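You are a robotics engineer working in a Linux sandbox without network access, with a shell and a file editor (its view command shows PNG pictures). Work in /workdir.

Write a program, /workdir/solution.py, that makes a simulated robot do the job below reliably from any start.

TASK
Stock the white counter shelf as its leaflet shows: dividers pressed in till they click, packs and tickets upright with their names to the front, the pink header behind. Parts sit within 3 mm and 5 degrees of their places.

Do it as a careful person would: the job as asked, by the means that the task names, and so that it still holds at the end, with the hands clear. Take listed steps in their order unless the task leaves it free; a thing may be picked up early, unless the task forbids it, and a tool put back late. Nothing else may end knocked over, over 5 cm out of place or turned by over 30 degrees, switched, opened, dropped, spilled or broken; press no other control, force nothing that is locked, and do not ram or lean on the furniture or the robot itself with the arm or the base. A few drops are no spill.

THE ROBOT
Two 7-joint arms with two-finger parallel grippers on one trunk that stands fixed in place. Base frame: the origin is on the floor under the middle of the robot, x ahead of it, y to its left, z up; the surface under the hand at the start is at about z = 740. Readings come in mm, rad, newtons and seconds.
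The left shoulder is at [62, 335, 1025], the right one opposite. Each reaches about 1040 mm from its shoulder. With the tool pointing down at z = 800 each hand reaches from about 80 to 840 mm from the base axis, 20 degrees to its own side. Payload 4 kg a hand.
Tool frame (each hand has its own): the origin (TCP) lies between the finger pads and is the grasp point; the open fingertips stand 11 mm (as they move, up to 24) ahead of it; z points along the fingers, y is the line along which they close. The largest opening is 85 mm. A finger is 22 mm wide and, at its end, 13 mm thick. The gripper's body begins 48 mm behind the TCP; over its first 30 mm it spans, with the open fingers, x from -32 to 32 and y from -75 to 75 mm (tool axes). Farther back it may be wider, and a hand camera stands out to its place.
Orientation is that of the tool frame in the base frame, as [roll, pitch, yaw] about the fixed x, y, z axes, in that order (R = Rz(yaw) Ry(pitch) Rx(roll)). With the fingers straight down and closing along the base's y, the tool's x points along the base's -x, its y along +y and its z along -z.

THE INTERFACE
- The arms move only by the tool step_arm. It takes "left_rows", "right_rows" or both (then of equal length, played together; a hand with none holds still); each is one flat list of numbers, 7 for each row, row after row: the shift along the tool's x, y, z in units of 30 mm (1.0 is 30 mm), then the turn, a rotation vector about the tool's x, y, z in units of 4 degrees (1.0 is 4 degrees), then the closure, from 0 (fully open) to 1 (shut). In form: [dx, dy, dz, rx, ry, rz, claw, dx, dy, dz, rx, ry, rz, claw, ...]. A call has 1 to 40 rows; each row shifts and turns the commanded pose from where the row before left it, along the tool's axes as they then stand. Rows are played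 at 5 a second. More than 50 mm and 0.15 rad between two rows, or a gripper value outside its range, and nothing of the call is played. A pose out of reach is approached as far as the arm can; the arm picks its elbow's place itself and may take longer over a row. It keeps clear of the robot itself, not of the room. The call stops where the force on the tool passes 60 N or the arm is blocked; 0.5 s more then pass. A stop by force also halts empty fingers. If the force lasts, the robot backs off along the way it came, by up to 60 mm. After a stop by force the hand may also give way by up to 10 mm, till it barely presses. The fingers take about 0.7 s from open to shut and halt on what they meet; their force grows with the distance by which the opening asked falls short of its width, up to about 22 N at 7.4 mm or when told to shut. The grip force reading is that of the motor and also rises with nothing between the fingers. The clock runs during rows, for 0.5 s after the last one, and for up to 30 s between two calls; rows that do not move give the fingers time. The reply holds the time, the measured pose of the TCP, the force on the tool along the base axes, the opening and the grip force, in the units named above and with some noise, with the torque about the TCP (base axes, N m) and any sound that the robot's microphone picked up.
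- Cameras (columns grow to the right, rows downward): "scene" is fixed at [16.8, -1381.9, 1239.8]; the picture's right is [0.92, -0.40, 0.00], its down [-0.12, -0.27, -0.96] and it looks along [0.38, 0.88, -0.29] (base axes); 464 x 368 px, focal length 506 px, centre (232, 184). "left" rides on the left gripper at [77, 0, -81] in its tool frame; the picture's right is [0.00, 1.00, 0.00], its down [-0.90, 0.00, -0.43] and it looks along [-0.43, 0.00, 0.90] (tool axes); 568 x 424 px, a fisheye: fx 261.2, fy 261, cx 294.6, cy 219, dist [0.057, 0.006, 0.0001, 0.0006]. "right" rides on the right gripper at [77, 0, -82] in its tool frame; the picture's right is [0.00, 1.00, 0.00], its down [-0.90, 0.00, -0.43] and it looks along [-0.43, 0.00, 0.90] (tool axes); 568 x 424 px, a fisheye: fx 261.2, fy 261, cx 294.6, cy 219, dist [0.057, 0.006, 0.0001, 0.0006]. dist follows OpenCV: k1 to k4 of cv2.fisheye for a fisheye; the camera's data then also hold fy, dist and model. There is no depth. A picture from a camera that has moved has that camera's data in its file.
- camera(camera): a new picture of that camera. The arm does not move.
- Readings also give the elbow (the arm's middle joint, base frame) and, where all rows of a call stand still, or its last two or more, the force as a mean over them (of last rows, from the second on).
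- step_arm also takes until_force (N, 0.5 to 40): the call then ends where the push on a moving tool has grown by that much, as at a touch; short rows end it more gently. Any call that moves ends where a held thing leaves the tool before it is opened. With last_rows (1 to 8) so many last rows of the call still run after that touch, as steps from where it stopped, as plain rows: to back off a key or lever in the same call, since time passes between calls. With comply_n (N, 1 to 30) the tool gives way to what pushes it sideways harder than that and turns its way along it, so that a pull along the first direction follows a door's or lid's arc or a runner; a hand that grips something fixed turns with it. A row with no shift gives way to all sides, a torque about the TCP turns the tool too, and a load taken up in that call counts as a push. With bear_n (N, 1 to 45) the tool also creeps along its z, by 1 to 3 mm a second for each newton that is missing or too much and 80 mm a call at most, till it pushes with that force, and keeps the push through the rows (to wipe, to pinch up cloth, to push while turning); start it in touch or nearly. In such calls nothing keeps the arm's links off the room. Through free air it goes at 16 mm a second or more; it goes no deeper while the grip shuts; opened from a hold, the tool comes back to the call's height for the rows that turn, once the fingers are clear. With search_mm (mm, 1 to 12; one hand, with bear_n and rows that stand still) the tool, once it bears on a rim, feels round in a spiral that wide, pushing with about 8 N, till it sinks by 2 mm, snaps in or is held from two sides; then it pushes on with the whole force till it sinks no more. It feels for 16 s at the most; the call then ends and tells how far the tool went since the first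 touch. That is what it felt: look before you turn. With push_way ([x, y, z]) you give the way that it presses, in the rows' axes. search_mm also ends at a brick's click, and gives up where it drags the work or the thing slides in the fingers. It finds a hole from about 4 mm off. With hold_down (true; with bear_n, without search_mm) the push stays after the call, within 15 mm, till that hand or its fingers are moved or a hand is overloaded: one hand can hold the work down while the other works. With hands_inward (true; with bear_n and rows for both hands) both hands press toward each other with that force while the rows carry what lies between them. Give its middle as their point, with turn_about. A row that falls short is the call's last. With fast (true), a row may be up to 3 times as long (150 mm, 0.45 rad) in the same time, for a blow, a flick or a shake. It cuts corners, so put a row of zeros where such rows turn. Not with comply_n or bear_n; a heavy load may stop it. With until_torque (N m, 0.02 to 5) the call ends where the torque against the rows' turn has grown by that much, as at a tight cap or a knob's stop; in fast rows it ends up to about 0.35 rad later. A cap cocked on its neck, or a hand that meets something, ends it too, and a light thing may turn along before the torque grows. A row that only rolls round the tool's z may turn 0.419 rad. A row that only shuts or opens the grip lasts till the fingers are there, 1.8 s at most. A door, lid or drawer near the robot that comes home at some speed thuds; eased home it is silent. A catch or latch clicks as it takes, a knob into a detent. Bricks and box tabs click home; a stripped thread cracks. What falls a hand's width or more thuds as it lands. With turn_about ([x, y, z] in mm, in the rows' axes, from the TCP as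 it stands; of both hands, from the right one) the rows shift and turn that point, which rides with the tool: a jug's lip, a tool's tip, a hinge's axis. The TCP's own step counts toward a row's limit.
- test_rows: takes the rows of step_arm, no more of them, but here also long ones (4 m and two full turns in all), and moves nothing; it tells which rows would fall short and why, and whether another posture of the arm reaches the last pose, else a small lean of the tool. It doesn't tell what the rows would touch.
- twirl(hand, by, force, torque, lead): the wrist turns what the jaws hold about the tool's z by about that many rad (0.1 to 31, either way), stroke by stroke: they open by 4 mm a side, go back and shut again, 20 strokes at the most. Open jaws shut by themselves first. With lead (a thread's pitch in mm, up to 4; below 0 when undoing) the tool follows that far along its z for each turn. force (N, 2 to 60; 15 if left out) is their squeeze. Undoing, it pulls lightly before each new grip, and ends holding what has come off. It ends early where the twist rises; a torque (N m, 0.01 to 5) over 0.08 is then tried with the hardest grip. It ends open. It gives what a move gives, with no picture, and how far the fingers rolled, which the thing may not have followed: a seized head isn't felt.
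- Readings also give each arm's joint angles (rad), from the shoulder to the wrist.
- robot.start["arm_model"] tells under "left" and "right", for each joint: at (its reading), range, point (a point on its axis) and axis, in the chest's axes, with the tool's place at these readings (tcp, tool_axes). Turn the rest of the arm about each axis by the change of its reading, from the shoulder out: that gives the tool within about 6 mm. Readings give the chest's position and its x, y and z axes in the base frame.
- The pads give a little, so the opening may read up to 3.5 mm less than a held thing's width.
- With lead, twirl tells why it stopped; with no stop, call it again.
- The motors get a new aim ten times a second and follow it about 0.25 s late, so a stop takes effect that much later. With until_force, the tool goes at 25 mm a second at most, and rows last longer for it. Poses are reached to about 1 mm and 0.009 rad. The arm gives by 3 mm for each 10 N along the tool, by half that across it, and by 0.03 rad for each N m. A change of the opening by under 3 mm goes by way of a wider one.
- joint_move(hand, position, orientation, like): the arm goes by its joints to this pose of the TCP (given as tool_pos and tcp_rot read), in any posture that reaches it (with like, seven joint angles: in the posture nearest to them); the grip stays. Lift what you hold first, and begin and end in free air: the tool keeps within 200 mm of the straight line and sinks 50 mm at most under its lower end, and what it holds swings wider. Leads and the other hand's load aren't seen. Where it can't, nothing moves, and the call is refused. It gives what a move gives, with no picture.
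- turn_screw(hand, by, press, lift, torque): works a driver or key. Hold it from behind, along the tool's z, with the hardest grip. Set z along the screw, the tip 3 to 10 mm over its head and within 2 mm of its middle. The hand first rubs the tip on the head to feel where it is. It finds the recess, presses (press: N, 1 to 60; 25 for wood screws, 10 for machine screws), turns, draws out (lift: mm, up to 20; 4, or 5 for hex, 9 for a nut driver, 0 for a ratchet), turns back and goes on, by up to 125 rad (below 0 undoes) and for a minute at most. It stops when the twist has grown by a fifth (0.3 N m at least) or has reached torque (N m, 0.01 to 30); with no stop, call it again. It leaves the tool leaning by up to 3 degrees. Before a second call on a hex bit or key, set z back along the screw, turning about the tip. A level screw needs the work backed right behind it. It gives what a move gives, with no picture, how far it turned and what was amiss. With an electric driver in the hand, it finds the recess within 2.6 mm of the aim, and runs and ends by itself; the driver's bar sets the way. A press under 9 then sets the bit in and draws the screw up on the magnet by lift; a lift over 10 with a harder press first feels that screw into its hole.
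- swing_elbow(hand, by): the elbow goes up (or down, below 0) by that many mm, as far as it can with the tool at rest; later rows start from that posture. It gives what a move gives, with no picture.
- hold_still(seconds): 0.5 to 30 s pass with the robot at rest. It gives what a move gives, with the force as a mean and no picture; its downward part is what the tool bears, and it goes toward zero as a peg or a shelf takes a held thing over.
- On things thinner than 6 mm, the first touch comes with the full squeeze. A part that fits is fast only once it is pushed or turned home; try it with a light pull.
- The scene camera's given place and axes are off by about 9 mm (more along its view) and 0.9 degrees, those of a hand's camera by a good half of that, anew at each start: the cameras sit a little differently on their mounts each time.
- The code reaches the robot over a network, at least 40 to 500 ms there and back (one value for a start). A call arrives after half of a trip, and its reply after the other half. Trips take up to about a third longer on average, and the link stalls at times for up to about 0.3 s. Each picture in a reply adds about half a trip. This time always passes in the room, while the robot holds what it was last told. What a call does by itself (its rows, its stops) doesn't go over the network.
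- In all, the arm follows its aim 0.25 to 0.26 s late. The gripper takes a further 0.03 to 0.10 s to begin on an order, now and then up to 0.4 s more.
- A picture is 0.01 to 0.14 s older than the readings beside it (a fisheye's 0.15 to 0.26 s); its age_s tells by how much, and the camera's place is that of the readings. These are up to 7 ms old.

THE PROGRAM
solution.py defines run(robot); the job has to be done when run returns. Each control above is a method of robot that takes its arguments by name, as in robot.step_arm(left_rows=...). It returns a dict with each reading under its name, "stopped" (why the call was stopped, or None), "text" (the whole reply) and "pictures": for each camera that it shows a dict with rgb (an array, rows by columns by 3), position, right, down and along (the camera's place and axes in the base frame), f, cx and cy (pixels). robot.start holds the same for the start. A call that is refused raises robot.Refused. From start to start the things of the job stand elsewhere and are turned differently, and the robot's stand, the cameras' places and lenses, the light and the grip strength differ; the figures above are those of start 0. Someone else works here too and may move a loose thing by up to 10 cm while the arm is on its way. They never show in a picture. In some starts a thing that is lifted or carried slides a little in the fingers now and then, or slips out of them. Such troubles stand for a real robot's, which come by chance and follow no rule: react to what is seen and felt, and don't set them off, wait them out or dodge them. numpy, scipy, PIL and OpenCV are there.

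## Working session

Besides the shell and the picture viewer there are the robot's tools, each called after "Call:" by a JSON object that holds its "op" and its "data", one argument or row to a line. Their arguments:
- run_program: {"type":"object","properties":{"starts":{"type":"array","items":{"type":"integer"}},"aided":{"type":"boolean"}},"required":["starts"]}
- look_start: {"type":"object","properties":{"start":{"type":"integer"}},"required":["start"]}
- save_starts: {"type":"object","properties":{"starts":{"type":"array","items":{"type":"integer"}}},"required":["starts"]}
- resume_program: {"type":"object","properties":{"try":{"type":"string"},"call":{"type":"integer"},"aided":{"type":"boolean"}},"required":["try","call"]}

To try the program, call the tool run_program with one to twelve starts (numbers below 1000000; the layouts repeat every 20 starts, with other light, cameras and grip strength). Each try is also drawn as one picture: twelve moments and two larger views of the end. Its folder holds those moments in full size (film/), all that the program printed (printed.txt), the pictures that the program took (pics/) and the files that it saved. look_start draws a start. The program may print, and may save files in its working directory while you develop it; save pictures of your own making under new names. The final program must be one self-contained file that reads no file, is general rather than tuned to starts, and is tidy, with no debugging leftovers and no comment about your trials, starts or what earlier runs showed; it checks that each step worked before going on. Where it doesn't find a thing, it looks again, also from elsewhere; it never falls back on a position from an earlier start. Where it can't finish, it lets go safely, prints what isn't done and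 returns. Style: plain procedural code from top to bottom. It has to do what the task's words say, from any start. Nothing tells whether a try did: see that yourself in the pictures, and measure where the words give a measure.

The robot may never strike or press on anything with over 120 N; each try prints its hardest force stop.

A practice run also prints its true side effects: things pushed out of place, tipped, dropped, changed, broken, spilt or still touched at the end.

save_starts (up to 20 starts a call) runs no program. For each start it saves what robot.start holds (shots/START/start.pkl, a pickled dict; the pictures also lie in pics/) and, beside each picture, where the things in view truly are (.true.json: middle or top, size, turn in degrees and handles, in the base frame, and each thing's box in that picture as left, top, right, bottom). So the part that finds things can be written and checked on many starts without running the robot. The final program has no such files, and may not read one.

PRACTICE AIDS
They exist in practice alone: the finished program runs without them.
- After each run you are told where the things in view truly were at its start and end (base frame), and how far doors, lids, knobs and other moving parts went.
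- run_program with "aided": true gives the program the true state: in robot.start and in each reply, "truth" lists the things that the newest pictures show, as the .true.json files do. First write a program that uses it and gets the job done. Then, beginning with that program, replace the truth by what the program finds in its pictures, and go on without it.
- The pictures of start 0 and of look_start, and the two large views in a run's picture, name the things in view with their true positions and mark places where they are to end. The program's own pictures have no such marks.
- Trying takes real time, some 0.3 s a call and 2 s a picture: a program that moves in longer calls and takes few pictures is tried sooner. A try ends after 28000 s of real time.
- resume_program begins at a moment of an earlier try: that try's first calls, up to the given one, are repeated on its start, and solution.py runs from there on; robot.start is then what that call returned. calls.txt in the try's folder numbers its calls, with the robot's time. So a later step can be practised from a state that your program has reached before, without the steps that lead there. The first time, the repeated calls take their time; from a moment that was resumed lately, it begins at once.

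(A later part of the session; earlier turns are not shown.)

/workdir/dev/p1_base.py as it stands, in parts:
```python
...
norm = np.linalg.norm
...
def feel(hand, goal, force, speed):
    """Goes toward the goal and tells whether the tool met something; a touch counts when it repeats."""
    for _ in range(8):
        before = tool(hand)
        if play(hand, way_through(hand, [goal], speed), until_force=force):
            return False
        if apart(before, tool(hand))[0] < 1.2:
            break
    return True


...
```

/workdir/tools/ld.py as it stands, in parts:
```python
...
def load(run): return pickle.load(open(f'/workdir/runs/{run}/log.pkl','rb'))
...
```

```bash
cd /workdir && cat dev/p3_room.py dev/p4_find.py dev/rec.py
```

```text
# The room as far as it is known. Each thing has a kind, a colour and a pose; a part also gets a place.

shelf = {'kind': 'shelf', 'colour': 'white'}
fixtures = [{'kind': 'table', 'colour': 'wood', 'pose': shift(z=TABLE)}]
parts = []
work_area = np.zeros((2, 3))
PARKED = {'right': pointing_down(380, -480, 1020, -60), 'left': pointing_down(330, 430, 1020, 55)}
MAP_ORIGIN, MAP_CELL, MAP_SIZE = np.array([0, -900]), 3.0, (350, 600)
CARRY_HEIGHT, CARRY_GAP = 40.0, 12.0


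def name(part):
    return part['kind'] if part['kind'] == 'divider' else f"{part['colour']} {part['kind']}"


def all_but(part=None):
    return [thing for thing in fixtures + parts if thing is not part]


def box_corners(kind, pose):
    return apply(pose, np.concatenate([corners(b) for b in BOXES[kind]]))


def bottom(kind, pose):
    return box_corners(kind, pose)[:, 2].min()


@lru_cache
def gripper_points(width):
    camera, wrist = box(38, 100, -28, 28, -125, -68), box(-46, 46, -46, 46, -330, -150)
    return np.concatenate([lattice(b, 6 if b[1, 2] > -50 else 16) for b in gripper_boxes(width) + [camera, wrist]])


def clearance(points, things):
    """How near the points come to any of the things; below zero where they enter one."""
    nearest = 60.0
    for thing in things:
        local = apply(inv(thing['pose']), points)
        low, high = local.min(0), local.max(0)
        for b in BOXES[thing['kind']]:
            if np.maximum(b[0] - high, low - b[1]).max() < nearest:
                beyond = np.maximum(b[0] - local, local - b[1])
                nearest = min(nearest, (norm(beyond.clip(0), axis=1) + beyond.max(1).clip(max=0)).min())
    return nearest


def room_for(width, poses, things):
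    return min(clearance(apply(T, gripper_points(round(width))), things) for T in poses)


def travel(hand, goal):
    """Takes the empty hand to the goal, above everything and, where the leaflet is in the way, in front of it."""
    here, width = tool(hand), asked_opening[hand]
    if max(apart(here, goal)) < 15:
        return move(hand, goal)
    tallest = max([TABLE + 92] + [box_corners(part['kind'], part['pose'])[:, 2].max() for part in parts])
    ends = [shift(z=max(0, tallest + 15 - apply(T, gripper_points(round(width)))[:, 2].min())) @ T for T in (here, goal)]
    for back in (0, 60, 120):
        stops = [ends[0]] + [shift(-back) @ T for T in ends if back] + [ends[1]]
        if room_for(width, way_through(hand, stops, 45)[2::2] + ends, [f for f in fixtures if f['kind'] == 'leaflet']) > 5:
            break
    else:
        stops = ends
    move(hand, *stops, goal)


def make_way_for(hand):
    """Parks the other hand."""
    other = HANDS[1 - HANDS.index(hand)]
    if apart(tool(other), PARKED[other])[0] > 20:
        travel(other, PARKED[other])


def map_cells(points):
    return np.clip(np.round((points[..., :2] - MAP_ORIGIN) / MAP_CELL).astype(np.int32), 0, np.subtract(MAP_SIZE, 1))


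def skyline(things):
    """A map of how high the things stand above the table."""
    heights = np.zeros(MAP_SIZE, np.float32)
    blocks = [apply(thing['pose'], corners(b)) for thing in things for b in BOXES[thing['kind']]]
    for block in sorted(blocks, key=lambda block: block[:, 2].max()):
        cv2.fillConvexPoly(heights, cv2.convexHull(map_cells(block)[:, ::-1].copy()), block[:, 2].max() - TABLE)
    return heights


def beneath(heights, footprint, margin):
    """The map of the greatest height under a footprint, for each place of its origin."""
    cells = np.round(footprint[:, 1::-1] / MAP_CELL).astype(np.int32)
    pad = round(margin / MAP_CELL)
    half = abs(cells).max() + pad
    kernel = np.zeros((2 * half + 1,) * 2, np.uint8)
    cv2.fillConvexPoly(kernel, cv2.convexHull(cells + half), 1)
    return cv2.dilate(heights, cv2.dilate(kernel, cv2.getStructuringElement(cv2.MORPH_ELLIPSE, (2 * pad + 1,) * 2)))


def route(hand, part, held, goal):
    """Poses of the tool that bring the held part to the goal, round things rather than high over them.

    The way has two straight legs; the part is turned where they meet."""
    kind, ends = part['kind'], (tool(hand) @ held, goal)
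    load = np.r_[box_corners(kind, np.eye(4)), apply(inv(held), corners(centred(22, opening(hand) + 26, 0)))]
    heights = skyline(all_but(part))
    bends = np.r_[[T[:3, 3] for T in ends], lattice(work_area, 15)]
    cost, levels = 0, []
    for T in ends:
        line = T[:3, 3] + np.linspace(0, 1, 120)[:, None, None] * (bends - T[:3, 3])
        under = beneath(heights, load @ T[:3, :3].T, 4)[tuple(map_cells(line).T)].max(1)
        levels.append(np.maximum(under + CARRY_GAP, CARRY_HEIGHT))
        cost = cost + (norm((bends - T[:3, 3])[:, :2], axis=1) + 30) * levels[-1]
    swept = np.concatenate([apply(turn('z', angle), load @ T[:3, :3].T) for T in ends for angle in range(0, 360, 15)])
    if apart(*ends)[1] > 3:
        levels.append(np.maximum(beneath(heights, swept, 6)[tuple(map_cells(bends).T)] + CARRY_GAP, levels[1]))
    best = (cost + 150 * levels[-1]).argmin()
    first, second, turning = (levels[i][best] for i in (0, 1, -1))
    stops = [(0, ends[0][:3, 3], first), (0, bends[best], first), (0, bends[best], turning), (1, bends[best], turning),
             (1, bends[best], second), (1, goal[:3, 3], second)]
    poses = []
    for end, (x, y, _), level in stops:
        T = ends[end]
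        pose = shift(x - T[0, 3], y - T[1, 3], TABLE + level - bottom(kind, T)) @ T @ inv(held)
        if not poses or max(apart(pose, poses[-1])) > 0.5:
            poses.append(pose)
    note('route', name(part), bends[best][:2], first, turning, second)
    return poses + [goal @ inv(held)]


# Finding things.

READY = {'left': pointing_down(450, 250, 1020, 20), 'right': pointing_down(450, -230, 1020, -20)}
READY_JOINTS = [0.0, 0.3, -0.3, 1.65, 0.1, 1.25, 2.4]
FLIPS = [np.eye(4), turn('z', 180), turn('x', 180), turn('y', 180)]
ON_THE_LEVEL = [10, 10, 0, 0, 0, 0.2]

# Places to look from, as x and y from the shelf, height above the table and heading.
SHELF_VIEWS = {'left': [(0, 130, 150, 10), (0, 150, 160, 90), (-50, 170, 170, 180)],
               'right': [(0, -110, 150, -20), (0, 90, 150, 0), (-20, 100, 150, -90), (-50, 0, 170, -180), (0, -130, 160, -90)]}
# Parts of the table: the hand that looks, the area from the shelf, what may stand there, and the views.
AREAS = [('left', box(-200, 230, 180, 520, 0, 0), ['pack'],
          [(0, 420, 200, 90), (90, 330, 200, 30), (-60, 350, 200, 30), (-40, 250, 200, 270)]),
         ('right', box(-200, 230, -500, -180, 0, 0), ['pack'],
          [(0, -450, 200, -90), (110, -350, 200, -30), (-60, -330, 200, -30), (-40, -260, 200, -270)]),
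         ('right', box(-290, -100, -460, -200, 0, 0), ['header'],
          [(-190, -340, 170, -180), (-190, -290, 170, -140), (-230, -320, 170, -30)]),
         ('right', box(-290, -100, -190, 120, 0, 0), ['divider'],
          [(-180, -150, 150, -90), (-180, -30, 150, -20), (-180, 70, 150, -270)]),
         ('right', box(-290, -130, 20, 360, 0, 0), ['ticket'],
          [(-220, 110, 120, 0), (-220, 190, 120, 0), (-220, 270, 120, 0)])]
STOCK = [('pack', colour) for colour in LANES] * 2 + [('divider', 'black')] * 3 + [('header', 'pink')]
STOCK += [('ticket', colour) for colour in LANES]


def view_from(hand, x, y, height, yaw):
    """A picture from this place, or from as near to it as the arm and the things around allow."""
    T = pointing_down(x, y, TABLE + height, yaw)
    for _ in range(40):
        excess = wrist_turn(hand, T) - np.clip(wrist_turn(hand, T), 4 - WRIST_RANGE, WRIST_RANGE - 4)
        T = T @ turn('z', excess)
        if not reaches(hand, T):
            T = shift(*unit(T[:2, 3] - SHOULDER[hand][:2]) * (12 if extension(hand, T) < 400 else -12)) @ T
        elif room_for(asked_opening[hand], [T], all_but()) < 15:
            T = shift(-8, 0, 12) @ T
        else:
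            break
    travel(hand, T)
    return look(hand)


def views_by_shelf(hand, places, offset=(0, 0, 0)):
    make_way_for(hand)
    x, y = shelf['pose'][:2, 3]
    return [view_from(hand, *np.add((x + dx, y + dy, height), offset), yaw) for dx, dy, height, yaw in places]


def standing(kind, headings=range(0, 180, 12)):
    """Upright poses over the origin; tickets and the header stand on the floor of a rack."""
    height = CORE[kind][2] / 2 if kind == 'shelf' else SIZE[kind][2] / 2 + 8 * (kind in ('ticket', 'header'))
    return [turn('z', angle) @ shift(z=height) for angle in headings]


def get_ready():
    """Brings each arm into the posture that all its moves start from."""
    for hand, T in READY.items():
        asked_opening[hand], mount[hand] = FULL_OPENING, np.eye(4)
        try:
            take(robot.joint_move(hand=hand, position=T[:3, 3].tolist(), like=READY_JOINTS,
                                  orientation=Rotation.from_matrix(T[:3, :3]).as_euler('xyz').tolist()))
        except robot.Refused:
            move(hand, T)


def find_shelf(hand, overview):
    """Measures the shelf's pose, and with it how this hand's camera sits."""
    spots = lattice(box(350, 750, -400, 150, TABLE, TABLE), 12)
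    for attempt in range(3):
        mount[hand] = np.eye(4)
        if attempt or 'pose' not in shelf:
            pose = search(shelf, overview, [], spots, standing('shelf', range(-130, -49, 10)))[0][1]
            shelf['pose'] = shift(z=TABLE - pose[2, 3]) @ pose
        views = views_by_shelf(hand, SHELF_VIEWS[hand], (-15 * attempt, 0, 20 * attempt))
        for _ in range(2):
            shelf['pose'], quality = fit_shelf(views, shelf['pose'])
        note('shelf', hand, shelf['pose'][:2, 3], heading(shelf['pose']), quality, mount[hand][:3, 3], 1000 * rotvec(mount[hand]))
        if quality > 0.74:
            return
        overview = overview + [view_from(hand, 430, y, 300, heading(READY[hand])) for y in (-200, 0)]
    raise Mishap('the shelf was not found')


def find_leaflet(views):
    """The leaflet leans back behind the shelf; it is taken to stand as near to it as it can."""
    x, y = shelf['pose'][:2, 3]
    leaflet, leaning = {'kind': 'leaflet', 'colour': 'white'}, turn('z', -90) @ turn('x', -30) @ shift(z=75)
    spots = lattice(box(x + 90, x + 170, y - 200, y + 200, TABLE, TABLE), 10)
    middle = search(leaflet, views, [shelf], spots, [leaning])[0][1][1, 3]
    fixtures.append(dict(leaflet, pose=shift(x + 88, middle, TABLE) @ leaning))
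    note('leaflet', middle - y)


def rack_for(part, pose):
    return [{'kind': part['kind'] + ' rack', 'colour': 'wood', 'pose': pose}] * (part['kind'] in ('ticket', 'header'))


def find_standing(part, areas):
    """Looks for a part where such parts stand at first; gives how well it matches, and its pose."""
    kind, candidates = part['kind'], []
    for area, kinds, views in areas:
        if kind in kinds:
            spots = lattice(area + shelf['pose'][:3, 3], 4 if kind == 'ticket' else 7)
            rests = standing(kind, range(-102, -77, 6)) if kind in ('ticket', 'header') else standing(kind)
            candidates.append((*search(part, views, all_but(), spots, rests, count=3)[0], views))
    score, pose, views = max(candidates, key=lambda candidate: candidate[0])
    if kind == 'pack':
        pose, quality = fit_pack(part, views, pose, FLIPS[:2], ON_THE_LEVEL)
    else:
        pose, quality = fit_part(part, views, pose, ON_THE_LEVEL, all_but() + rack_for(part, pose))
    note('found', name(part), pose[:2, 3], heading(pose), score, quality)
    return min(score, quality), pose


def fit_pack(part, views, pose, flips, give):
    """Fits a pack whose front is not known yet."""
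    fits = [fit_part(part, views, pose @ flip, give, all_but(part)) for flip in flips]
    return max(fits, key=lambda fit: fit[1] + stripe_score(part, views, fit[0]))


def survey():
    """Finds the shelf, the leaflet and all parts; gives the names of those that it could not find."""
    get_ready()
    overview = [look(hand) for hand in HANDS]
    areas, missing = [(area, kinds, []) for _, area, kinds, _ in AREAS], list(STOCK)
    for attempt, offset in enumerate([(0, 0, 0), (-40, 50, 40), (40, -50, 20)]):
        for hand in ('left', 'right'):
            if not attempt:
                find_shelf(hand, overview)
                if shelf not in fixtures:
                    fixtures.append(shelf)
                    find_leaflet(overview)
            for (looker, _, kinds, places), (area, _, views) in zip(AREAS, areas):
                if looker == hand and any(kind in kinds for kind, _ in missing):
                    views += views_by_shelf(hand, places, offset)
        for kind, colour in list(missing):
            part = {'kind': kind, 'colour': colour, 'place': None}
            match, part['pose'] = find_standing(part, [(area + np.outer([-1, 1], [40, 40, 0]) * attempt, *rest) for area, *rest in areas])
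            if match > 0.42:
                missing.remove((kind, colour))
                parts.append(part)
                fixtures.extend(rack_for(part, part['pose']))
        if not missing:
            break
    middles = np.array([thing['pose'][:3, 3] for thing in parts + [shelf]])
    work_area[:] = box(middles[:, 0].min() + 20, shelf['pose'][0, 3] + 70, middles[:, 1].min(), middles[:, 1].max(), TABLE, TABLE)


def look_around(hand, point, sides):
    """Pictures of a point from several sides."""
    make_way_for(hand)
    toward = bearing(hand, shift(*point))
    headings = [toward + 180 + wrist for wrist in {2: (-50, 50), 4: (-135, -45, 45, 135)}[sides]]
    if wrist_turn(hand, tool(hand)) > 0:
        headings.reverse()
    return [view_from(hand, *apply(shift(*point) @ turn('z', yaw), [-30, 0, 0])[:2], point[2] - TABLE + 110, yaw) for yaw in headings]


def find_again(part):
    """Looks for a part that is not where it was, first near there and then farther off."""
    kind, last = part['kind'], part['pose'][:3, 3].copy()
    hand = 'right' if extension('right', pointing_down(*last[:2], TABLE + 140, 0)) < 740 else 'left'
    views = look_around(hand, last, 4)
    spots = lattice(box(-130, 130, -130, 130, 0, 0) + [*last[:2], TABLE], 7)
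    score, pose = search(part, views, all_but(part), spots, standing(kind))[0]
    if kind == 'pack':
        pose, quality = fit_pack(part, views, pose, FLIPS[:2], ON_THE_LEVEL)
    else:
        pose, quality = fit_part(part, views, pose, ON_THE_LEVEL, all_but(part))
    note('again', name(part), pose[:3, 3], heading(pose), score, quality)
    if score > 0.45 and quality > 0.62:
        part['pose'] = pose
        return True
    return False


# ---- development recorder (not part of the final program) ----
import pickle as _pickle, traceback as _tb, builtins as _b
_LOG = []
_TXT = []
def note(*a):
    _TXT.append('[%d] ' % (len(_LOG) - 1) + ' '.join(str(np.round(x, 2).tolist()) if isinstance(x, (np.ndarray, float, np.floating)) else str(x) for x in a))
def truth_error(part, pose):
    """truth minus belief, in the believed frame"""
    for m, kw, r in reversed(_LOG[-3:]):
        c = [t for t in r.get('truth', []) if part['kind'] in t['name'] and (part['kind'] in ('divider', 'header') or part['colour'] in t['name'])]
        if c:
            t = min(c, key=lambda t: norm(np.subtract(t['centre'], pose[:3, 3])))
            d = apply(inv(pose), t['centre'])
            return 'T%s y%.0f t%s' % (np.round(d, 1).tolist(), (t['yaw'] - heading(pose) + 90) % 180 - 90, t['tilt'])
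    return 'T?'
class _Rec:
    def __init__(self, r):
        self._r = r; self.start = r.start; self.Refused = r.Refused
        _LOG.append(('start', {}, r.start))
    def __getattr__(self, name):
        def f(**kw):
            try:
                out = getattr(self._r, name)(**kw)
            except self._r.Refused as e:
                _LOG.append((name, kw, {'refused': str(e)})); note('REFUSED', name, e); raise
            _LOG.append((name, kw, out))
            extra = [l for l in out['text'].split('\n') if not l.startswith(('t:', 'left', 'right', 'chest', 'taken', 'stops so far', 'stopped in'))]
            if name != 'test_rows' and (extra or out.get('stopped')) and not (not extra and 'changed by as much' in out['stopped']): note('   >>', (out.get('stopped') or '')[:90], [e[:120] for e in extra])
            return out
        return f
_run = run
def run(robot):
    try:
        _run(_Rec(robot))
    except Exception:
        _TXT.append(_tb.format_exc()); print(_tb.format_exc()[-700:])
    finally:
        _pickle.dump(_LOG, open('log.pkl', 'wb')); open('notes.txt', 'w').write('\n'.join(_TXT) + '\n')
```

```bash
cd /workdir && cat dev/p5_job.py
```

```text
# Handling the parts.

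# For each kind: the turn that lays the fingers' line across the part, its width there, the room that the
# open fingers may leave, and places for the TCP in the part's frame, the best first.
GRIPS = {'divider': (90, 3.0, (20, 11), [(0, 0, 22), (0, 20, 22), (0, -20, 22)]),
         'pack': (0, 43.5, (18, 10, 5), [(0, 0, 30), (0, 0, 38), (15, 0, 32), (-15, 0, 32)]),
         'ticket': (90, 56.0, (9,), [(0, -3.5, 18)]),
         'header': (0, 4.0, (20,), [(0, 0, 24)])}
# How far above its seat a part meets the mouth of its groove or slot.
MOUTH = {'divider': 9.0, 'ticket': 11.0, 'header': 16.0}
HOVER = {'divider': 40, 'pack': 42, 'ticket': 36, 'header': 44}
PACK_LEAN = 9.0
ATTEMPTS = 6


def places_of(part):
    """The places that the leaflet shows for such a part, in the shelf's frame, in the order of filling."""
    u = LANES.get(part['colour'])
    return {'divider': [(96, 0, 37), (0, 0, 37), (-96, 0, 37)], 'pack': [(u, 29, 55.75), (u, -29, 55.75)],
            'ticket': [(u, -75, 29)], 'header': [(0, 68, 106)]}[part['kind']]


def seats(part):
    """The poses in which a part is where it belongs."""
    return [shelf['pose'] @ shift(*part['place']) @ flip for flip in FLIPS[:2 if part['kind'] in ('divider', 'header') else 1]]


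def misfit(part):
    return min((apart(part['pose'], seat) for seat in seats(part)), key=lambda gap: gap[1])


def is_seated(part):
    distance, angle = misfit(part)
    return distance < 2.2 and angle < 3.5


def grips_of(kind):
    """Ways to hold a part, as the tool's pose in the part's frame and the opening to come with."""
    across, width, spares, points = GRIPS[kind]
    return [(shift(*point) @ turn('z', across + half) @ DOWN, width + spare)
            for point in points for spare in spares for half in (0, 180)]


def choose_grip(hand, part, goals):
    """The grip with enough room that this hand can take here and bring to one of the goals, or None."""
    best, best_score = None, 0
    for i, (grip, width) in enumerate(grips_of(part['kind'])):
        T = part['pose'] @ grip
        ends = [goal for goal in goals if reaches(hand, goal @ grip, shift(z=30) @ goal @ grip)]
        if ends and reaches(hand, T, shift(z=HOVER[part['kind']]) @ T):
            goal = min(ends, key=lambda goal: abs(wrist_turn(hand, goal @ grip) - wrist_turn(hand, T)))
            room = room_for(width, [T], all_but(part))
            wrists = abs(wrist_turn(hand, T)) + abs(wrist_turn(hand, goal @ grip))
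            score = min(room, 4) + 0.02 * min(room, 30) + 4 - 0.15 * (i // 2) - 0.002 * wrists
            if room > -1 and score > best_score:
                best, best_score = (grip, width, goal), score
    return best


def check_held(hand, part):
    width = GRIPS[part['kind']][1]
    if not 0.5 * width < opening(hand) < width + 4:
        raise Mishap(f'the {name(part)} is not in the fingers')


def pick_up(hand, part, grip, width):
    """Grips the part after a last look from just above it; gives its pose in the tool's frame."""
    kind = part['kind']
    make_way_for(hand)
    set_opening(hand, width)
    for _ in range(3):
        travel(hand, shift(z=HOVER[kind]) @ part['pose'] @ grip)
        give = [0.7, 5, 0, 0, 0, 0.05] if kind == 'header' else ON_THE_LEVEL
        pose, quality = fit_part(part, [look(hand)], part['pose'], give, all_but(part), rough=kind == 'pack')
        change = max(apart(pose, part['pose']))
        note('hover', name(part), (inv(part['pose']) @ pose)[:3, 3], heading(inv(part['pose']) @ pose), quality, truth_error(part, pose))
        if quality < 0.5:
            raise Mishap(f'the {name(part)} is not where it was')
        part['pose'] = pose
        if change < 4:
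            break
    T = part['pose'] @ grip
    settle(hand, shift(z=HOVER[kind]) @ T)
    if feel(hand, T, 5, 3):
        raise Mishap(f'the fingers met something at the {name(part)}')
    settle(hand, T)
    off = inv(tool(hand)) @ T
    set_opening(hand, 0)
    check_held(hand, part)
    return twist([off[0, 3], 0, off[2, 3], 0, rotvec(off)[1], 0]) @ inv(grip)


def measure_held(hand, part, held):
    """The part's pose in the tool's frame as the camera shows it; a part may slide and swing between the pads."""
    check_held(hand, part)
    view, along = look(hand), abs(held[:3, :3].T)
    give = np.r_[along @ [0.8, 0, 4], along @ [0, 0.03, 0]]
    fits = [fit_part(part, [view], shift(z=-slid) @ tool(hand) @ held, give * (give > 0.1 * np.r_[1, 1, 1, 0.1, 0.1, 0.1]), rough=False)
            for slid in (0, 4, 8, 12)]
    pose, quality = max(fits, key=lambda fit: fit[1] + 0.04 * (fit is fits[0]))
    note('held', name(part), (inv(tool(hand)) @ pose - held)[:3, 3], np.degrees(rotvec(inv(tool(hand)) @ pose @ inv(held))), [round(f[1], 2) for f in fits], truth_error(part, pose))
    return inv(tool(hand)) @ pose if quality > 0.45 else held


def carry(hand, part, held, goal):
    """Carries the part to the goal; gives its pose in the tool's frame on arrival."""
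    move(hand, *route(hand, part, held, goal), speed=30)
    return measure_held(hand, part, held)


def let_go(hand, part, held):
    """Opens the fingers a little and draws them back off the part."""
    part['pose'] = tool(hand) @ held
    set_opening(hand, GRIPS[part['kind']][1] + (4.5 if part['kind'] == 'pack' else 9))
    move(hand, tool(hand) @ shift(z=-38), speed=5)


def set_down(hand, part, held, pose):
    """Lowers the part until it stands."""
    settle(hand, shift(z=8) @ pose @ inv(held))
    touched = feel(hand, shift(z=-6) @ pose @ inv(held), 3, 1)
    check_held(hand, part)
    note('set down', touched, (inv(pose) @ tool(hand) @ held)[:3, 3])
    if (tool(hand) @ held)[2, 3] > pose[2, 3] + 11:
        raise Mishap(f'the {name(part)} met something')
    let_go(hand, part, held)


def put_in_lane(hand, part, held, seat):
    """Brings a pack in from the lane's front and stands it on its front edge, leaning forward.

    That leaves room for the finger behind it, and the pack rights itself as the finger leaves."""
    edge = shift(0, -22, -35.75)
    leaning = seat @ edge @ turn('x', PACK_LEAN) @ inv(edge)
    lift, front = shift(z=CARRY_HEIGHT - 20), shift(y=-108 - part['place'][1])
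    held = carry(hand, part, held, lift @ seat @ front)
    settle(hand, lift @ seat @ front @ inv(seat) @ leaning @ inv(held))
    if feel(hand, lift @ leaning @ inv(held), 8, 5):
        raise Mishap(f'the {name(part)} met something')
    set_down(hand, part, measure_held(hand, part, held), leaning)


def put_in_slot(hand, part, held, seat):
    """Lowers a divider, ticket or header into its groove or slot, feeling for the mouth, and presses it home."""
    kind = part['kind']
    axes = shelf['pose'][:3, :3]
    above = MOUTH[kind] + (14 if kind == 'divider' else 6)
    held = carry(hand, part, held, shift(*axes @ [0, -8 if kind == 'divider' else 0, above + 6]) @ seat)
    for du, dv in ((0, 0), (0, 1), (0, -1), (1.2, 0), (-1.2, 0), (0, 2.2), (0, -2.2), (2.4, 0), (-2.4, 0)):
        aim = shift(*axes @ [du, dv + 0.3 * (kind == 'divider'), 0]) @ seat @ inv(held)
        move(hand, shift(z=above) @ aim, speed=6)
        settle(hand, shift(z=above) @ aim)
        for level in sorted({MOUTH[kind] + 2, MOUTH[kind] - 3.5}, reverse=True):
            if feel(hand, shift(z=level) @ aim, 3.5, 1):
                break
        check_held(hand, part)
        gap = tool(hand)[2, 3] - aim[2, 3]
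        note('mouth', name(part), du, dv, gap, (inv(shelf['pose']) @ tool(hand) @ held)[:3, 3] - part['place'], truth_error(part, seat))
        if gap < MOUTH[kind] - 2:
            heard.clear()
            feel(hand, shift(z=-gap - 5) @ tool(hand), 16 if kind == 'divider' else 6, 1)
            note('home', name(part), tool(hand)[2, 3] - aim[2, 3], heard)
            part['clicked'] = 'snap' in ' '.join(heard)
            return let_go(hand, part, held)
        move(hand, shift(z=above) @ aim, speed=6)
        held = measure_held(hand, part, held)
    raise Mishap(f'the {name(part)} did not go in')


def free_spots(part):
    """Poses on the bare table, the nearest first, that the right hand reaches with ease."""
    heights = beneath(skyline(all_but(part)), box_corners(part['kind'], part['pose']) - part['pose'][:3, 3], 32)
    spots = [spot for spot in lattice(work_area, 15) if heights[tuple(map_cells(spot))] < 1
             and extension('right', pointing_down(*spot[:2], TABLE + 110, 0)) < 700]
    spots.sort(key=lambda spot: norm(spot - part['pose'][:3, 3]))
    return [shift(*spot[:2] - part['pose'][:2, 3]) @ part['pose'] for spot in spots]


def bring_nearer(part):
    """Sets a part down where the right hand can take it."""
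    for spot in free_spots(part)[:30]:
        goals = [spot @ turn('z', angle) for angle in (0, 45, -45, 90, -90)]
        goals = [goal for goal in goals if choose_grip('right', dict(part, pose=goal), seats(part))]
        for hand in HANDS:
            choice = choose_grip(hand, part, goals)
            if choice:
                grip, width, goal = choice
                held = pick_up(hand, part, grip, width)
                held = carry(hand, part, held, shift(z=15) @ goal)
                return set_down(hand, part, held, goal)
    raise Mishap(f'no hand can take the {name(part)}')


def inspect(part):
    """Measures how a part sits after it was put in."""
    hand, seat = 'right', min(seats(part), key=lambda seat: apart(seat, part['pose'])[1])
    views = [look(hand), view_from(hand, *(seat @ shift(0, -25, 0))[:2, 3], seat[2, 3] - TABLE + 110, heading(tool(hand)) + np.sign(wrist_turn(hand, tool(hand))) * -70)]
    pose, quality = fit_part(part, views, seat, [3, 3, 1, 0.01, 0.01, 0.05], all_but(part), rough=False)
    note('inspect', name(part), (inv(seat) @ pose)[:3, 3], np.degrees(rotvec(inv(seat) @ pose)), quality, 'TRUE', truth_error(part, seat))
    part['pose'] = pose
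    if quality < 0.4:
        raise Mishap(f'the {name(part)} is not seen in its place')


def free_hands():
    for hand in HANDS:
        if asked_opening[hand] == 0:
            set_opening(hand, opening(hand) + 8)
        if tool(hand)[2, 3] < TABLE + 140:
            play(hand, way_through(hand, [shift(z=TABLE + 140 - tool(hand)[2, 3]) @ tool(hand)], 15))


def put_in(part):
    """Brings one part to its place, whatever happens on the way; tells whether it is there."""
    for _ in range(ATTEMPTS):
        hand = 'right'
        try:
            choice = choose_grip(hand, part, seats(part))
            if not choice:
                bring_nearer(part)
                continue
            grip, width, seat = choice
            held = pick_up(hand, part, grip, width)
            (put_in_lane if part['kind'] == 'pack' else put_in_slot)(hand, part, held, seat)
            inspect(part)
            return is_seated(part)
        except Mishap as mishap:
            note('MISHAP', mishap)
            for hand in HANDS:
                if asked_opening[hand] == 0:
                    part['pose'] = shift(*tool(hand)[:2, 3], TABLE + 30)
            free_hands()
            if not find_again(part):
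                return False
    return False


def run(the_robot):
    global robot
    robot = the_robot
    reading.update(robot.start)
    survey()
    for kind in ('divider', 'pack', 'ticket', 'header'):
        waiting = [part for part in parts if part['kind'] == kind]
        while waiting:
            part = min(waiting, key=lambda part: norm(apply(inv(shelf['pose']), part['pose'][:3, 3]) - [60, -160, 0]))
            waiting = [other for other in waiting if other is not part]
            taken = [other['place'] for other in parts]
            part['place'] = next(place for place in places_of(part) if place not in taken)
            if not put_in(part):
                print(f'Not done: the {name(part)} is not in its place.')
    views_by_shelf('right', [(-30, -90, 210, -20), (-30, 90, 210, 0)])
    travel('right', PARKED['right'])
```

View /workdir/runs/013_start7/film.png

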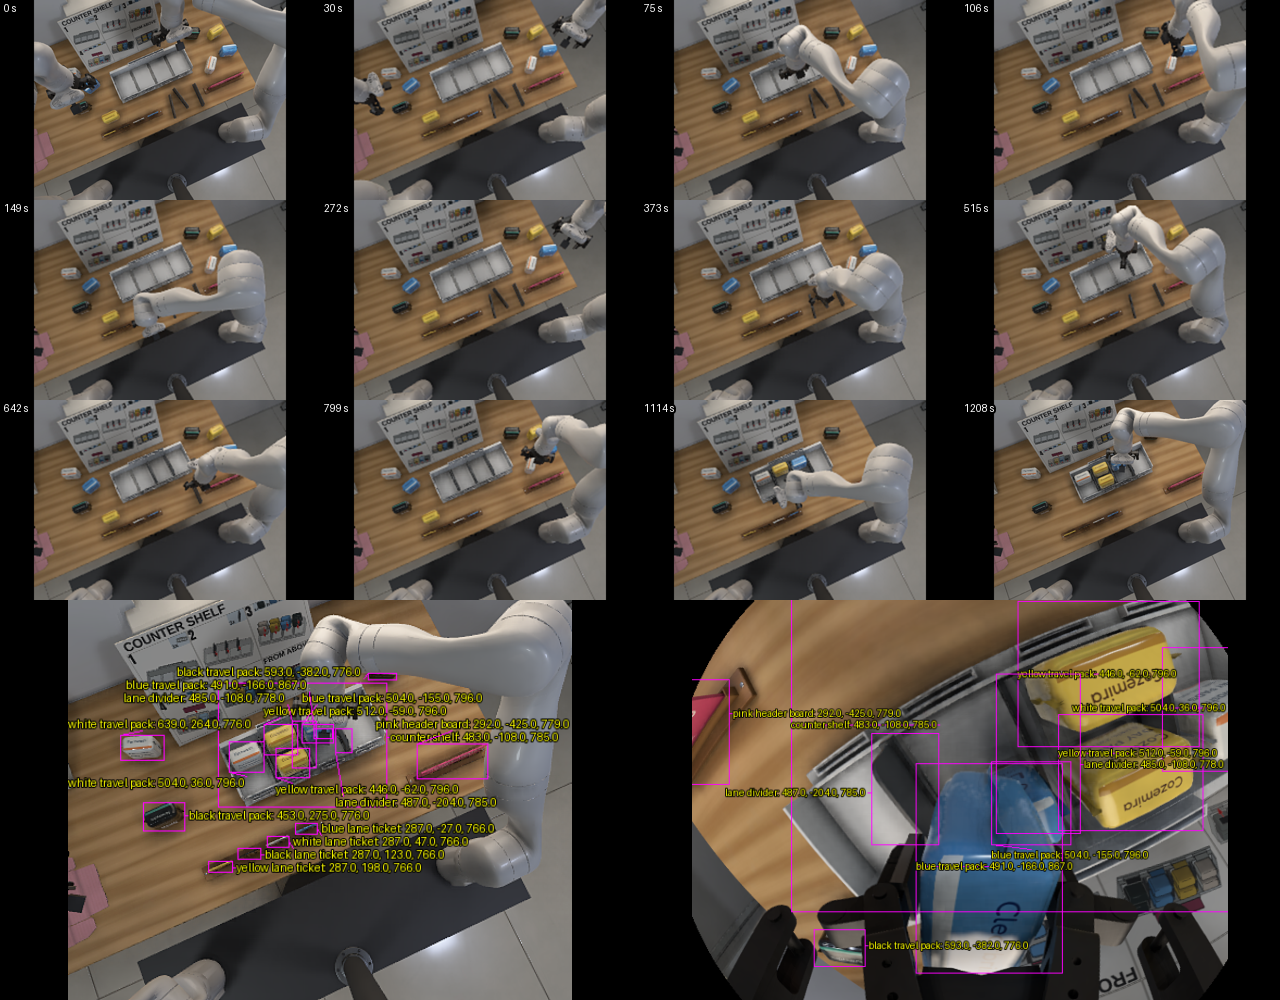

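```bash
cd /workdir && cat tools/hist.py tools/ld.py tools/lib.py tools/mont.py; ls runs/013_start7/pics | head -80; cat runs/013_start7/printed.txt
```

```text
import sys;sys.path.insert(0,'/workdir/tools')
from ld import *
def hist(run,a,b,name,h='right'):
    L=load(run);last=None
    for i in range(a,b):
        m,kw,r=L[i]
        if r.get(h+'_tool_pos'): last=np.array(r[h+'_tool_pos'])
        c=[t for t in r.get('truth',[]) if name in t['name']]
        c=sorted(c,key=lambda t:np.linalg.norm(np.array(t['centre'])-last))[:1] if last is not None else c
        print(i,m[:6],len(kw.get(h+'_rows',[]))//7,r.get('t'),r.get(h+'_tool_pos'),r.get(h+'_gripper_width'),r.get(h+'_grasp_force'),[(t['centre'],t['yaw'],t['tilt']) for t in c],(r.get('stopped') or '')[:70],[l for l in r['text'].split('\n') if 'heard' in l or 'short' in l])
if __name__=='__main__': hist(sys.argv[1],int(sys.argv[2]),int(sys.argv[3]),sys.argv[4],*sys.argv[5:])
import pickle,numpy as np
def load(run): return pickle.load(open(f'/workdir/runs/{run}/log.pkl','rb'))
def pics(L):
    out=[]
    for i,(m,kw,r) in enumerate(L):
        if m=='camera': out.append((i,kw['camera'],r['pictures'][kw['camera']],r))
    return out
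import sys,types,pickle,os
sys.path.insert(0,'/workdir/tools')
from ld import *
from mont import mont
import cv2
def module(parts=('p1_base','p2_see')):
    M=types.ModuleType('M'); src='\n\n'.join(open(f'/workdir/dev/{p}.py').read() for p in parts)
    open('/tmp/M.py','w').write(src); exec(compile(src,'/tmp/M.py','exec'),M.__dict__); M.note=lambda *a:None; return M
class Fake:
    def __init__(s,r): s.r=r
    def camera(s,camera): return s.r
def views_of(M,L):
    V=[]
    M.wood_tone.clear()
    for h in M.HANDS: M.mount[h]=np.eye(4)
    for i,(m,kw,r) in enumerate(L):
        if 'right_tool_pos' in r: M.reading.clear(); M.reading.update(r)
        if m=='camera' and kw['camera']!='scene':
            M.robot=Fake(r); v=M.look(kw['camera']); v['i']=i; v['truth']=r.get('truth'); V.append(v)
    return V
def all_truth(L):
    d={}
    for m,kw,r in L:
        for t in r.get('truth',[]): d[(t['name'],tuple(t['centre']))]=t
    return list(d.values())
def draw(M,v,pts,scale=1.5,col=(0,0,255),im=None,r=.9):
    if im is None: im=cv2.resize(v['picture']['rgb'][...,::-1],None,fx=scale,fy=scale,interpolation=cv2.INTER_CUBIC)
    for p in (M.project(v,pts) if pts.shape[1]==3 else pts):
        if abs(p).max()<3000: cv2.circle(im,tuple(np.round(((p+.5)*scale-.5)*16).astype(int).tolist()),int(r*16),col,-1,cv2.LINE_AA,4)
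    return im
SURVEY=['008_start%d'%s for s in(14,15,22,33,39,45,48,52)]
np.set_printoptions(suppress=True,linewidth=200,precision=3)
import cv2,numpy as np,sys
def mont(ims,cols,scale=1.0,labels=None):
    ims=[cv2.imread(i) if isinstance(i,str) else i for i in ims]
    ims=[cv2.resize(i,None,fx=scale,fy=scale,interpolation=cv2.INTER_CUBIC if scale>1 else cv2.INTER_AREA) for i in ims]
    ims=[i if i.ndim==3 else cv2.cvtColor(i,cv2.COLOR_GRAY2BGR) for i in ims]
    h=max(i.shape[0] for i in ims);w=max(i.shape[1] for i in ims)
    rows=(len(ims)+cols-1)//cols
    out=np.zeros((rows*h,cols*w,3),np.uint8)
    for k,i in enumerate(ims):
        r,c=divmod(k,cols); out[r*h:r*h+i.shape[0],c*w:c*w+i.shape[1]]=i
        if labels: cv2.putText(out,str(labels[k]),(c*w+4,r*h+16),0,0.55,(0,255,0),1,cv2.LINE_AA)
    return out
if __name__=='__main__':
    cv2.imwrite(sys.argv[1],mont(sys.argv[4:],int(sys.argv[2]),float(sys.argv[3]),[s.split('/')[-1] for s in sys.argv[4:]]))
000_left.json
000_left.png
000_right.json
000_right.png
000_scene.json
000_scene.png
003_right.json
003_right.png
004_left.json
004_left.png
008_left.json
008_left.png
011_left.json
011_left.png
014_left.json
014_left.png
017_left.json
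017_left.png
019_left.json
019_left.png
022_left.json
022_left.png
025_left.json
025_left.png
029_right.json
029_right.png
032_right.json
032_right.png
035_right.json
035_right.png
038_right.json
038_right.png
041_right.json
041_right.png
044_right.json
044_right.png
046_right.json
046_right.png
049_right.json
049_right.png
052_right.json
052_right.png
054_right.json
054_right.png
057_right.json
057_right.png
059_right.json
059_right.png
062_right.json
062_right.png
064_right.json
064_right.png
068_right.json
068_right.png
072_right.json
072_right.png
074_right.json
074_right.png
077_right.json
077_right.png
081_left.json
081_left.png
083_left.json
083_left.png
086_left.json
086_left.png
088_left.json
088_left.png
092_right.json
092_right.png
094_right.json
094_right.png
096_right.json
096_right.png
099_right.json
099_right.png
103_left.json
103_left.png
105_left.json
105_left.png
Not done: the divider is not in its place.
Not done: the white pack is not in its place.
Not done: the blue pack is not in its place.
Not done: the yellow pack is not in its place.

  File "solution.py", line 861, in find_again
    views = look_around(hand, last, 4)
  File "solution.py", line 854, in look_around
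    return [view_from(hand, *apply(shift(*point) @ turn('z', yaw), [-30, 0, 0])[:2], point[2] - TABLE + 110, yaw) for yaw in headings]
            ~~~~~~~~~^^^^^^^^^^^^^^^^^^^^^^^^^^^^^^^^^^^^^^^^^^^^^^^^^^^^^^^^^^^^^^^^^^^^^^^^^^^^^^^^^^^^^^^^^^^^
  File "solution.py", line 737, in view_from
    travel(hand, T)
    ~~~~~~^^^^^^^^^
  File "solution.py", line 636, in travel
    move(hand, *stops, goal)
    ~~~~^^^^^^^^^^^^^^^^^^^^
  File "solution.py", line 152, in move
    raise Mishap(f'the {hand} hand fell short')
<run_path>.Mishap: the right hand fell short
```

```bash
cd /workdir && cat > /tmp/a.py <<'E'
import sys;sys.path.insert(0,'tools')
from ld import *
L=load('013_start7');last=None
for i,(m,kw,r) in enumerate(L):
    for t in r.get('truth',[]):
        if 'shelf' in t['name']:
            k=(tuple(t['centre']),t['yaw'])
            if k!=last: print(i,m,k,r.get('right_ft_force'),r.get('right_tool_pos')); last=k
print([t for t in L[0][2]['truth']][:2])
print(L[110][2]['text'])
E
python /tmp/a.py; python tools/hist.py 013_start7 355 364 'white travel'; python tools/hist.py 013_start7 106 124 'divider'
```

```text
0 start ((481.0, -108.0, 785.0), -90.0) [-0.4, -0.1, 0.1] [505.4, -199.8, 1018.9]
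119 step_arm ((481.0, -108.0, 785.0), -89.0) [-11.9, -0.4, 1.8] [485.1, -204.5, 815.8]
154 step_arm ((483.0, -108.0, 785.0), -89.0) [-12.9, 0.6, 2.0] [487.6, -204.9, 809.9]
[{'name': 'counter shelf', 'centre': [481.0, -108.0, 785.0], 'size': [392.0, 156.0, 91.0], 'yaw': -90.0, 'tilt': 0, 'foot_top_z': [740.0, 831.0]}, {'name': 'white travel pack', 'centre': [639.0, 264.0, 776.0], 'size': [84.0, 44.0, 71.0], 'yaw': -108.0, 'tilt': 0, 'foot_top_z': [740.0, 811.0]}]
t: 386.7
left_tool_pos: [328.7, 428.0, 1020.4]
left_tcp_rot: [3.134, -0.002, -2.172]
left_ft_force: [-0.2, 0.0, 0.8]
left_wrist_torque: [0.0, -0.01, 0.0]
left_gripper_width: 85.3
left_grasp_force: 0.0
left_joint angles: [0.778, -0.075, 1.082, 1.983, 0.075, 1.203, 2.445]
left_elbow: [49.5, 356.0, 1445.7]
right_tool_pos: [484.0, -204.9, 815.1]
right_tcp_rot: [-3.141, 0.028, 0.005]
right_ft_force: [-4.9, -0.5, 0.2]
right_wrist_torque: [0.01, 0.21, 0.02]
right_gripper_width: 3.2
right_grasp_force: 19.1
right_joint angles: [0.653, 0.679, 0.564, 1.827, -0.49, 0.806, 0.173]
right_elbow: [276.4, -172.1, 1346.7]
right joints allow a turn about the tool's z of: [3.84, -4.363]
chest position: [-0.0, 0.1, 1024.6]
chest axes: [[1.0, 0.0, 0.0001], [0.0, 1.0, 0.0], [-0.0001, 0.0, 1.0]]
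355 camera 0 None None None None [([639.0, 264.0, 776.0], -108.0, 0), ([508.0, 35.0, 818.0], -90.0, 10)]  []
356 step_a 5 846.2 [500.4, 36.8, 835.2] 43.5 22.7 [([505.0, 37.0, 805.0], -89.0, 9)]  []
357 step_a 3 847.6 [501.2, 36.1, 836.3] 43.5 22.2 [([506.0, 36.0, 806.0], -90.0, 9)]  []
358 step_a 3 848.9 [500.3, 35.9, 835.7] 43.5 22.6 [([505.0, 36.0, 806.0], -89.0, 10)]  []
359 step_a 3 850.3 [500.6, 36.4, 836.5] 43.5 22.5 [([505.0, 36.0, 806.0], -90.0, 9)]  []
360 step_a 16 853.3 [500.6, 36.8, 828.8] 43.5 22.7 [([506.0, 36.0, 799.0], -90.0, 9)] stopped in row 11 (right hand): the force on the tool changed by as mu []
361 step_a 8 854.7 [499.8, 36.2, 828.9] 43.5 23.0 [([505.0, 36.0, 799.0], -89.0, 10)] stopped in row 3 (right hand): the force on the tool changed by as muc []
362 step_a 2 856.0 [500.8, 35.6, 828.8] 47.5 0.2 [([504.0, 36.0, 796.0], -89.0, 1)]  []
363 step_a 10 858.8 [494.5, 34.8, 866.4] 47.5 0.1 [([504.0, 36.0, 796.0], -89.0, 0)]  []
106 camera 0 None None None None [([287.0, -133.0, 766.0], -101.0, 0), ([478.0, -205.0, 807.0], -89.0, 1)]  []
107 step_a 5 382.5 [483.7, -204.3, 815.7] 3.2 18.7 [([484.0, -204.0, 794.0], -90.0, 1)]  []
108 step_a 3 384.0 [484.1, -204.5, 815.1] 3.2 18.3 [([484.0, -205.0, 793.0], -90.0, 1)]  []
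109 step_a 3 385.3 [483.9, -205.3, 814.8] 3.2 17.8 [([484.0, -205.0, 793.0], -89.0, 1)]  []
110 step_a 3 386.7 [484.0, -204.9, 815.1] 3.2 19.1 [([484.0, -205.0, 793.0], -90.0, 1)]  []
111 step_a 3 388.1 [484.0, -204.9, 815.3] 3.2 18.2 [([484.0, -205.0, 793.0], -90.0, 1)]  []
112 step_a 14 389.4 [484.2, -205.0, 814.9] 3.2 18.6 [([485.0, -205.0, 793.0], -90.0, 1)] stopped in row 3 (right hand): the force on the tool changed by as muc []
113 step_a 3 390.8 [483.9, -205.0, 814.4] 3.2 18.1 [([484.0, -205.0, 792.0], -89.0, 1)]  []
114 camera 0 None None None None [([484.0, -205.0, 792.0], -89.0, 1)]  []
115 step_a 3 392.6 [484.4, -204.8, 814.8] 3.2 18.3 [([485.0, -205.0, 793.0], -90.0, 1)]  []
116 step_a 3 394.0 [484.6, -204.5, 815.0] 3.2 18.7 [([485.0, -204.0, 793.0], -90.0, 2)]  []
117 step_a 3 395.3 [484.9, -203.6, 815.8] 3.2 18.4 [([485.0, -204.0, 794.0], -90.0, 2)]  []
118 step_a 3 396.8 [484.8, -204.2, 815.9] 3.2 18.3 [([485.0, -204.0, 794.0], -90.0, 2)]  []
119 step_a 3 398.1 [485.1, -204.5, 815.8] 3.2 18.7 [([485.0, -204.0, 794.0], -89.0, 2)]  []
120 step_a 14 399.4 [485.0, -204.5, 815.6] 3.2 18.4 [([485.0, -205.0, 793.0], -89.0, 2)] stopped in row 2 (right hand): the force on the tool changed by as muc []
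121 step_a 3 400.8 [485.2, -204.5, 815.7] 3.2 17.9 [([485.0, -204.0, 793.0], -89.0, 2)]  []
122 camera 0 None None None None [([485.0, -205.0, 793.0], -89.0, 2)]  []
123 step_a 3 402.6 [484.2, -204.4, 814.6] 3.2 18.0 [([485.0, -204.0, 793.0], -89.0, 2)]  []
```

```bash
cd /workdir && cat > tools/hist.py <<'E'
import sys;sys.path.insert(0,'/workdir/tools')
from ld import *
def hist(run,a,b,name,h='right'):
    L=load(run);last=None
    for i in range(a,min(b,len(L))):
        m,kw,r=L[i]
        if r.get(h+'_tool_pos'): last=np.array(r[h+'_tool_pos'])
        c=[t for t in r.get('truth',[]) if name in t['name']]
        c=sorted(c,key=lambda t:np.linalg.norm(np.array(t['centre'])-last))[:1] if last is not None else c
        print(i,m[:4],len(kw.get(h+'_rows',[]))//7,kw.get('until_force',''),r.get(h+'_tool_pos'),r.get(h+'_gripper_width'),'F',r.get(h+'_ft_force'),r.get(h+'_wrist_torque'),[(t['centre'],t['yaw'],t['tilt']) for t in c],(r.get('stopped') or '').replace('(right hand): the force on the tool changed by as much','')[:30],r.get('heard',''))
if __name__=='__main__': hist(sys.argv[1],int(sys.argv[2]),int(sys.argv[3]),sys.argv[4],*sys.argv[5:])
E
python tools/hist.py 013_start7 211 222 divider; python - <<'E'
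import sys;sys.path.insert(0,'/workdir/tools')
from ld import *
import glob,os
for d in sorted(glob.glob('/workdir/runs/*')):
    if os.path.exists(d+'/log.pkl'):
        L=load(os.path.basename(d))
        for i,(m,kw,r) in enumerate(L):
            if r.get('heard'): print(os.path.basename(d),i,m,r['heard'])
E
```

```text
211 step 28  [476.1, -109.7, 827.8] 3.2 F [-0.2, 0.0, -0.7] [0.0, 0.01, 0.0] [([477.0, -110.0, 806.0], -90.0, 0)]  
212 came 0  None None F None None [([477.0, -110.0, 806.0], -90.0, 0)]  
213 step 5  [482.3, -108.6, 840.3] 3.2 F [-0.2, 0.1, 0.6] [0.0, 0.01, 0.01] [([484.0, -108.0, 819.0], -90.0, 2)]  
214 step 3  [482.3, -108.6, 840.2] 3.2 F [0.4, -0.4, -0.9] [0.0, -0.03, 0.01] [([484.0, -108.0, 819.0], -90.0, 2)]  
215 step 14 3.5 [482.5, -108.4, 826.1] 3.2 F [0.0, 0.2, -0.5] [0.05, 0.05, 0.02] [([484.0, -108.0, 805.0], -89.0, 3)] stopped in row 14  as was aske 
216 step 3 3.5 [482.5, -108.5, 828.4] 3.2 F [-0.8, -0.4, 0.7] [0.01, 0.03, -0.01] [([484.0, -108.0, 807.0], -90.0, 3)]  
217 step 8 3.5 [482.2, -108.4, 821.4] 3.2 F [-0.4, 0.4, 0.0] [0.01, 0.0, 0.0] [([484.0, -108.0, 800.0], -90.0, 3)]  
218 step 11 16 [482.7, -108.1, 811.6] 3.2 F [-3.8, -0.3, -0.1] [0.01, 0.13, -0.02] [([484.0, -108.0, 790.0], -90.0, 2)]  
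219 step 2  [483.4, -108.1, 811.7] 11.8 F [-0.3, 0.6, 0.2] [0.01, 0.01, -0.01] [([485.0, -108.0, 778.0], -89.0, 0)]  
220 step 10  [481.4, -108.6, 849.7] 11.8 F [-0.5, -0.2, 0.0] [0.02, 0.0, 0.0] [([485.0, -108.0, 778.0], -89.0, 0)]  
221 came 0  None None F None None [([485.0, -108.0, 778.0], -89.0, 0)]  Traceback (most recent call last):
  File "<stdin>", line 7, in <module>
ValueError: too many values to unpack (expected 3)
```

```bash
cd /workdir && python - <<'E'
import sys;sys.path.insert(0,'/workdir/tools')
from ld import *
import glob,os
for d in sorted(glob.glob('/workdir/runs/*')):
    if os.path.exists(d+'/log.pkl'):
        L=load(os.path.basename(d))
        if len(L[0])!=3: continue
        for i,(m,kw,r) in enumerate(L):
            if r.get('heard'): print(os.path.basename(d),i,m,r['heard'])
E
ls runs; du -sh runs; df -h . | tail -1
```

```text
010_start0 59 step_arm snap
010_start0 124 step_arm thud
011_start10 15 step_arm thud
011_start8 11 step_arm thud
011_start8 29 step_arm thud
002_start1
003_start0
004_start0
005_start0
005_start1
005_start2
005_start3
008_start14
008_start15
008_start22
008_start33
008_start39
008_start45
008_start48
008_start52
009_start0
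010_start0
011_start0
011_start1
011_start10
011_start11
011_start2
011_start3
011_start4
011_start5
011_start6
011_start7
011_start8
011_start9
012_start0
013_start7
710M	runs
/dev/vda        252G  2.3G   79G   3% /
```

```bash
cd /workdir && python tools/hist.py 010_start0 38 64 divider; grep -n "divider" -A3 runs/010_start0/notes.txt | head -40
```

```text
38 came 0  None None F None None [([507.0, -152.0, 797.0], -93.0, 0), ([325.0, -245.0, 766.0], -89.0, 0)]  
39 step 3  [507.3, -151.5, 818.2] 3.4 F [-7.2, -0.2, 2.3] [-0.02, 0.17, -0.03] [([507.0, -152.0, 797.0], -93.0, 0)]  
40 step 3  [507.0, -151.2, 816.7] 3.4 F [-5.6, 0.7, 0.9] [-0.04, 0.12, -0.02] [([507.0, -151.0, 795.0], -93.0, 0)]  
41 step 3  [507.1, -151.1, 816.4] 3.4 F [-6.8, 0.2, 2.9] [-0.01, 0.14, -0.03] [([507.0, -151.0, 795.0], -93.0, 0)]  
42 step 3  [507.4, -151.0, 815.9] 3.4 F [-7.9, -1.0, 2.0] [-0.03, 0.17, -0.03] [([507.0, -151.0, 795.0], -93.0, 0)]  
43 step 3  [507.2, -150.6, 814.7] 3.4 F [-7.5, -0.9, 2.3] [-0.02, 0.14, -0.03] [([507.0, -151.0, 793.0], -93.0, 0)]  
44 step 3  [507.2, -150.6, 813.3] 3.4 F [-6.0, 0.3, 2.2] [0.03, 0.14, -0.01] [([507.0, -151.0, 792.0], -93.0, 0)]  
45 step 3  [507.6, -150.5, 811.8] 3.4 F [-8.9, 0.0, 2.5] [0.02, 0.19, -0.03] [([507.0, -151.0, 790.0], -93.0, 0)]  
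46 step 3  [507.6, -150.5, 811.5] 3.4 F [-7.8, 0.0, 2.7] [0.0, 0.21, 0.0] [([507.0, -151.0, 790.0], -93.0, 0)]  
47 step 3  [507.4, -150.6, 811.1] 3.4 F [-8.4, -0.7, 2.0] [-0.01, 0.19, 0.02] [([507.0, -151.0, 790.0], -93.0, 0)]  
48 step 3  [507.4, -151.0, 810.6] 3.4 F [-7.8, 1.6, 2.4] [0.06, 0.17, 0.1] [([507.0, -151.0, 789.0], -93.0, 0)]  
49 step 3  [507.4, -151.2, 809.3] 3.4 F [-8.3, 0.5, 2.5] [0.01, 0.19, 0.03] [([507.0, -151.0, 788.0], -93.0, 0)]  
50 step 3  [507.5, -150.9, 807.5] 3.4 F [-6.8, 0.4, 1.5] [-0.01, 0.11, -0.03] [([507.0, -151.0, 786.0], -93.0, 0)]  
51 step 3  [507.3, -150.7, 805.9] 3.4 F [-5.7, 0.0, 2.1] [-0.03, 0.14, 0.01] [([507.0, -151.0, 784.0], -93.0, 0)]  
52 step 3  [507.3, -151.0, 805.1] 3.4 F [-6.6, 0.2, 2.3] [0.03, 0.12, 0.01] [([507.0, -151.0, 784.0], -93.0, 0)]  
53 step 3  [507.3, -151.1, 804.8] 3.4 F [-6.8, 0.6, 3.7] [0.0, 0.17, 0.02] [([507.0, -151.0, 784.0], -93.0, 0)]  
54 step 3  [507.4, -151.1, 804.6] 3.4 F [-8.0, -0.3, 4.8] [-0.01, 0.08, 0.01] [([507.0, -151.0, 783.0], -93.0, 0)]  
55 step 3  [507.2, -151.3, 804.1] 3.4 F [-8.7, -2.4, 7.8] [-0.12, 0.17, 0.02] [([507.0, -152.0, 783.0], -93.0, 1)]  
56 step 3  [507.1, -152.0, 800.8] 3.4 F [-5.7, -2.1, 2.3] [-0.09, 0.15, -0.01] [([507.0, -152.0, 780.0], -93.0, 1)]  
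57 step 3  [507.0, -152.0, 800.4] 3.4 F [-6.1, -0.6, 1.3] [-0.01, 0.17, 0.02] [([507.0, -152.0, 779.0], -93.0, 0)]  
58 step 3  [507.0, -152.0, 799.4] 3.4 F [-7.3, 0.8, 2.8] [-0.04, 0.17, -0.04] [([507.0, -152.0, 778.0], -93.0, 0)]  
59 step 3  [507.1, -152.1, 798.9] 3.4 F [-6.7, -1.0, 4.7] [0.0, 0.16, -0.01] [([507.0, -152.0, 777.0], -93.0, 0)]  snap
60 step 3  [506.7, -152.2, 798.5] 3.4 F [-9.8, -0.8, 6.4] [-0.01, 0.23, -0.01] [([507.0, -152.0, 777.0], -93.0, 0)]  
61 step 3  [506.7, -152.2, 798.5] 3.4 F [-8.6, -2.1, 4.9] [-0.05, 0.27, -0.03] [([507.0, -152.0, 777.0], -93.0, 0)]  
62 step 3  [506.7, -152.2, 798.5] 3.4 F [-8.9, -2.3, 7.2] [0.0, 0.27, -0.04] [([507.0, -152.0, 777.0], -93.0, 0)]  
63 step 3  [506.7, -152.2, 798.5] 3.4 F [-9.3, -2.6, 8.8] [0.0, 0.29, -0.03] [([507.0, -152.0, 777.0], -93.0, 0)]  
```

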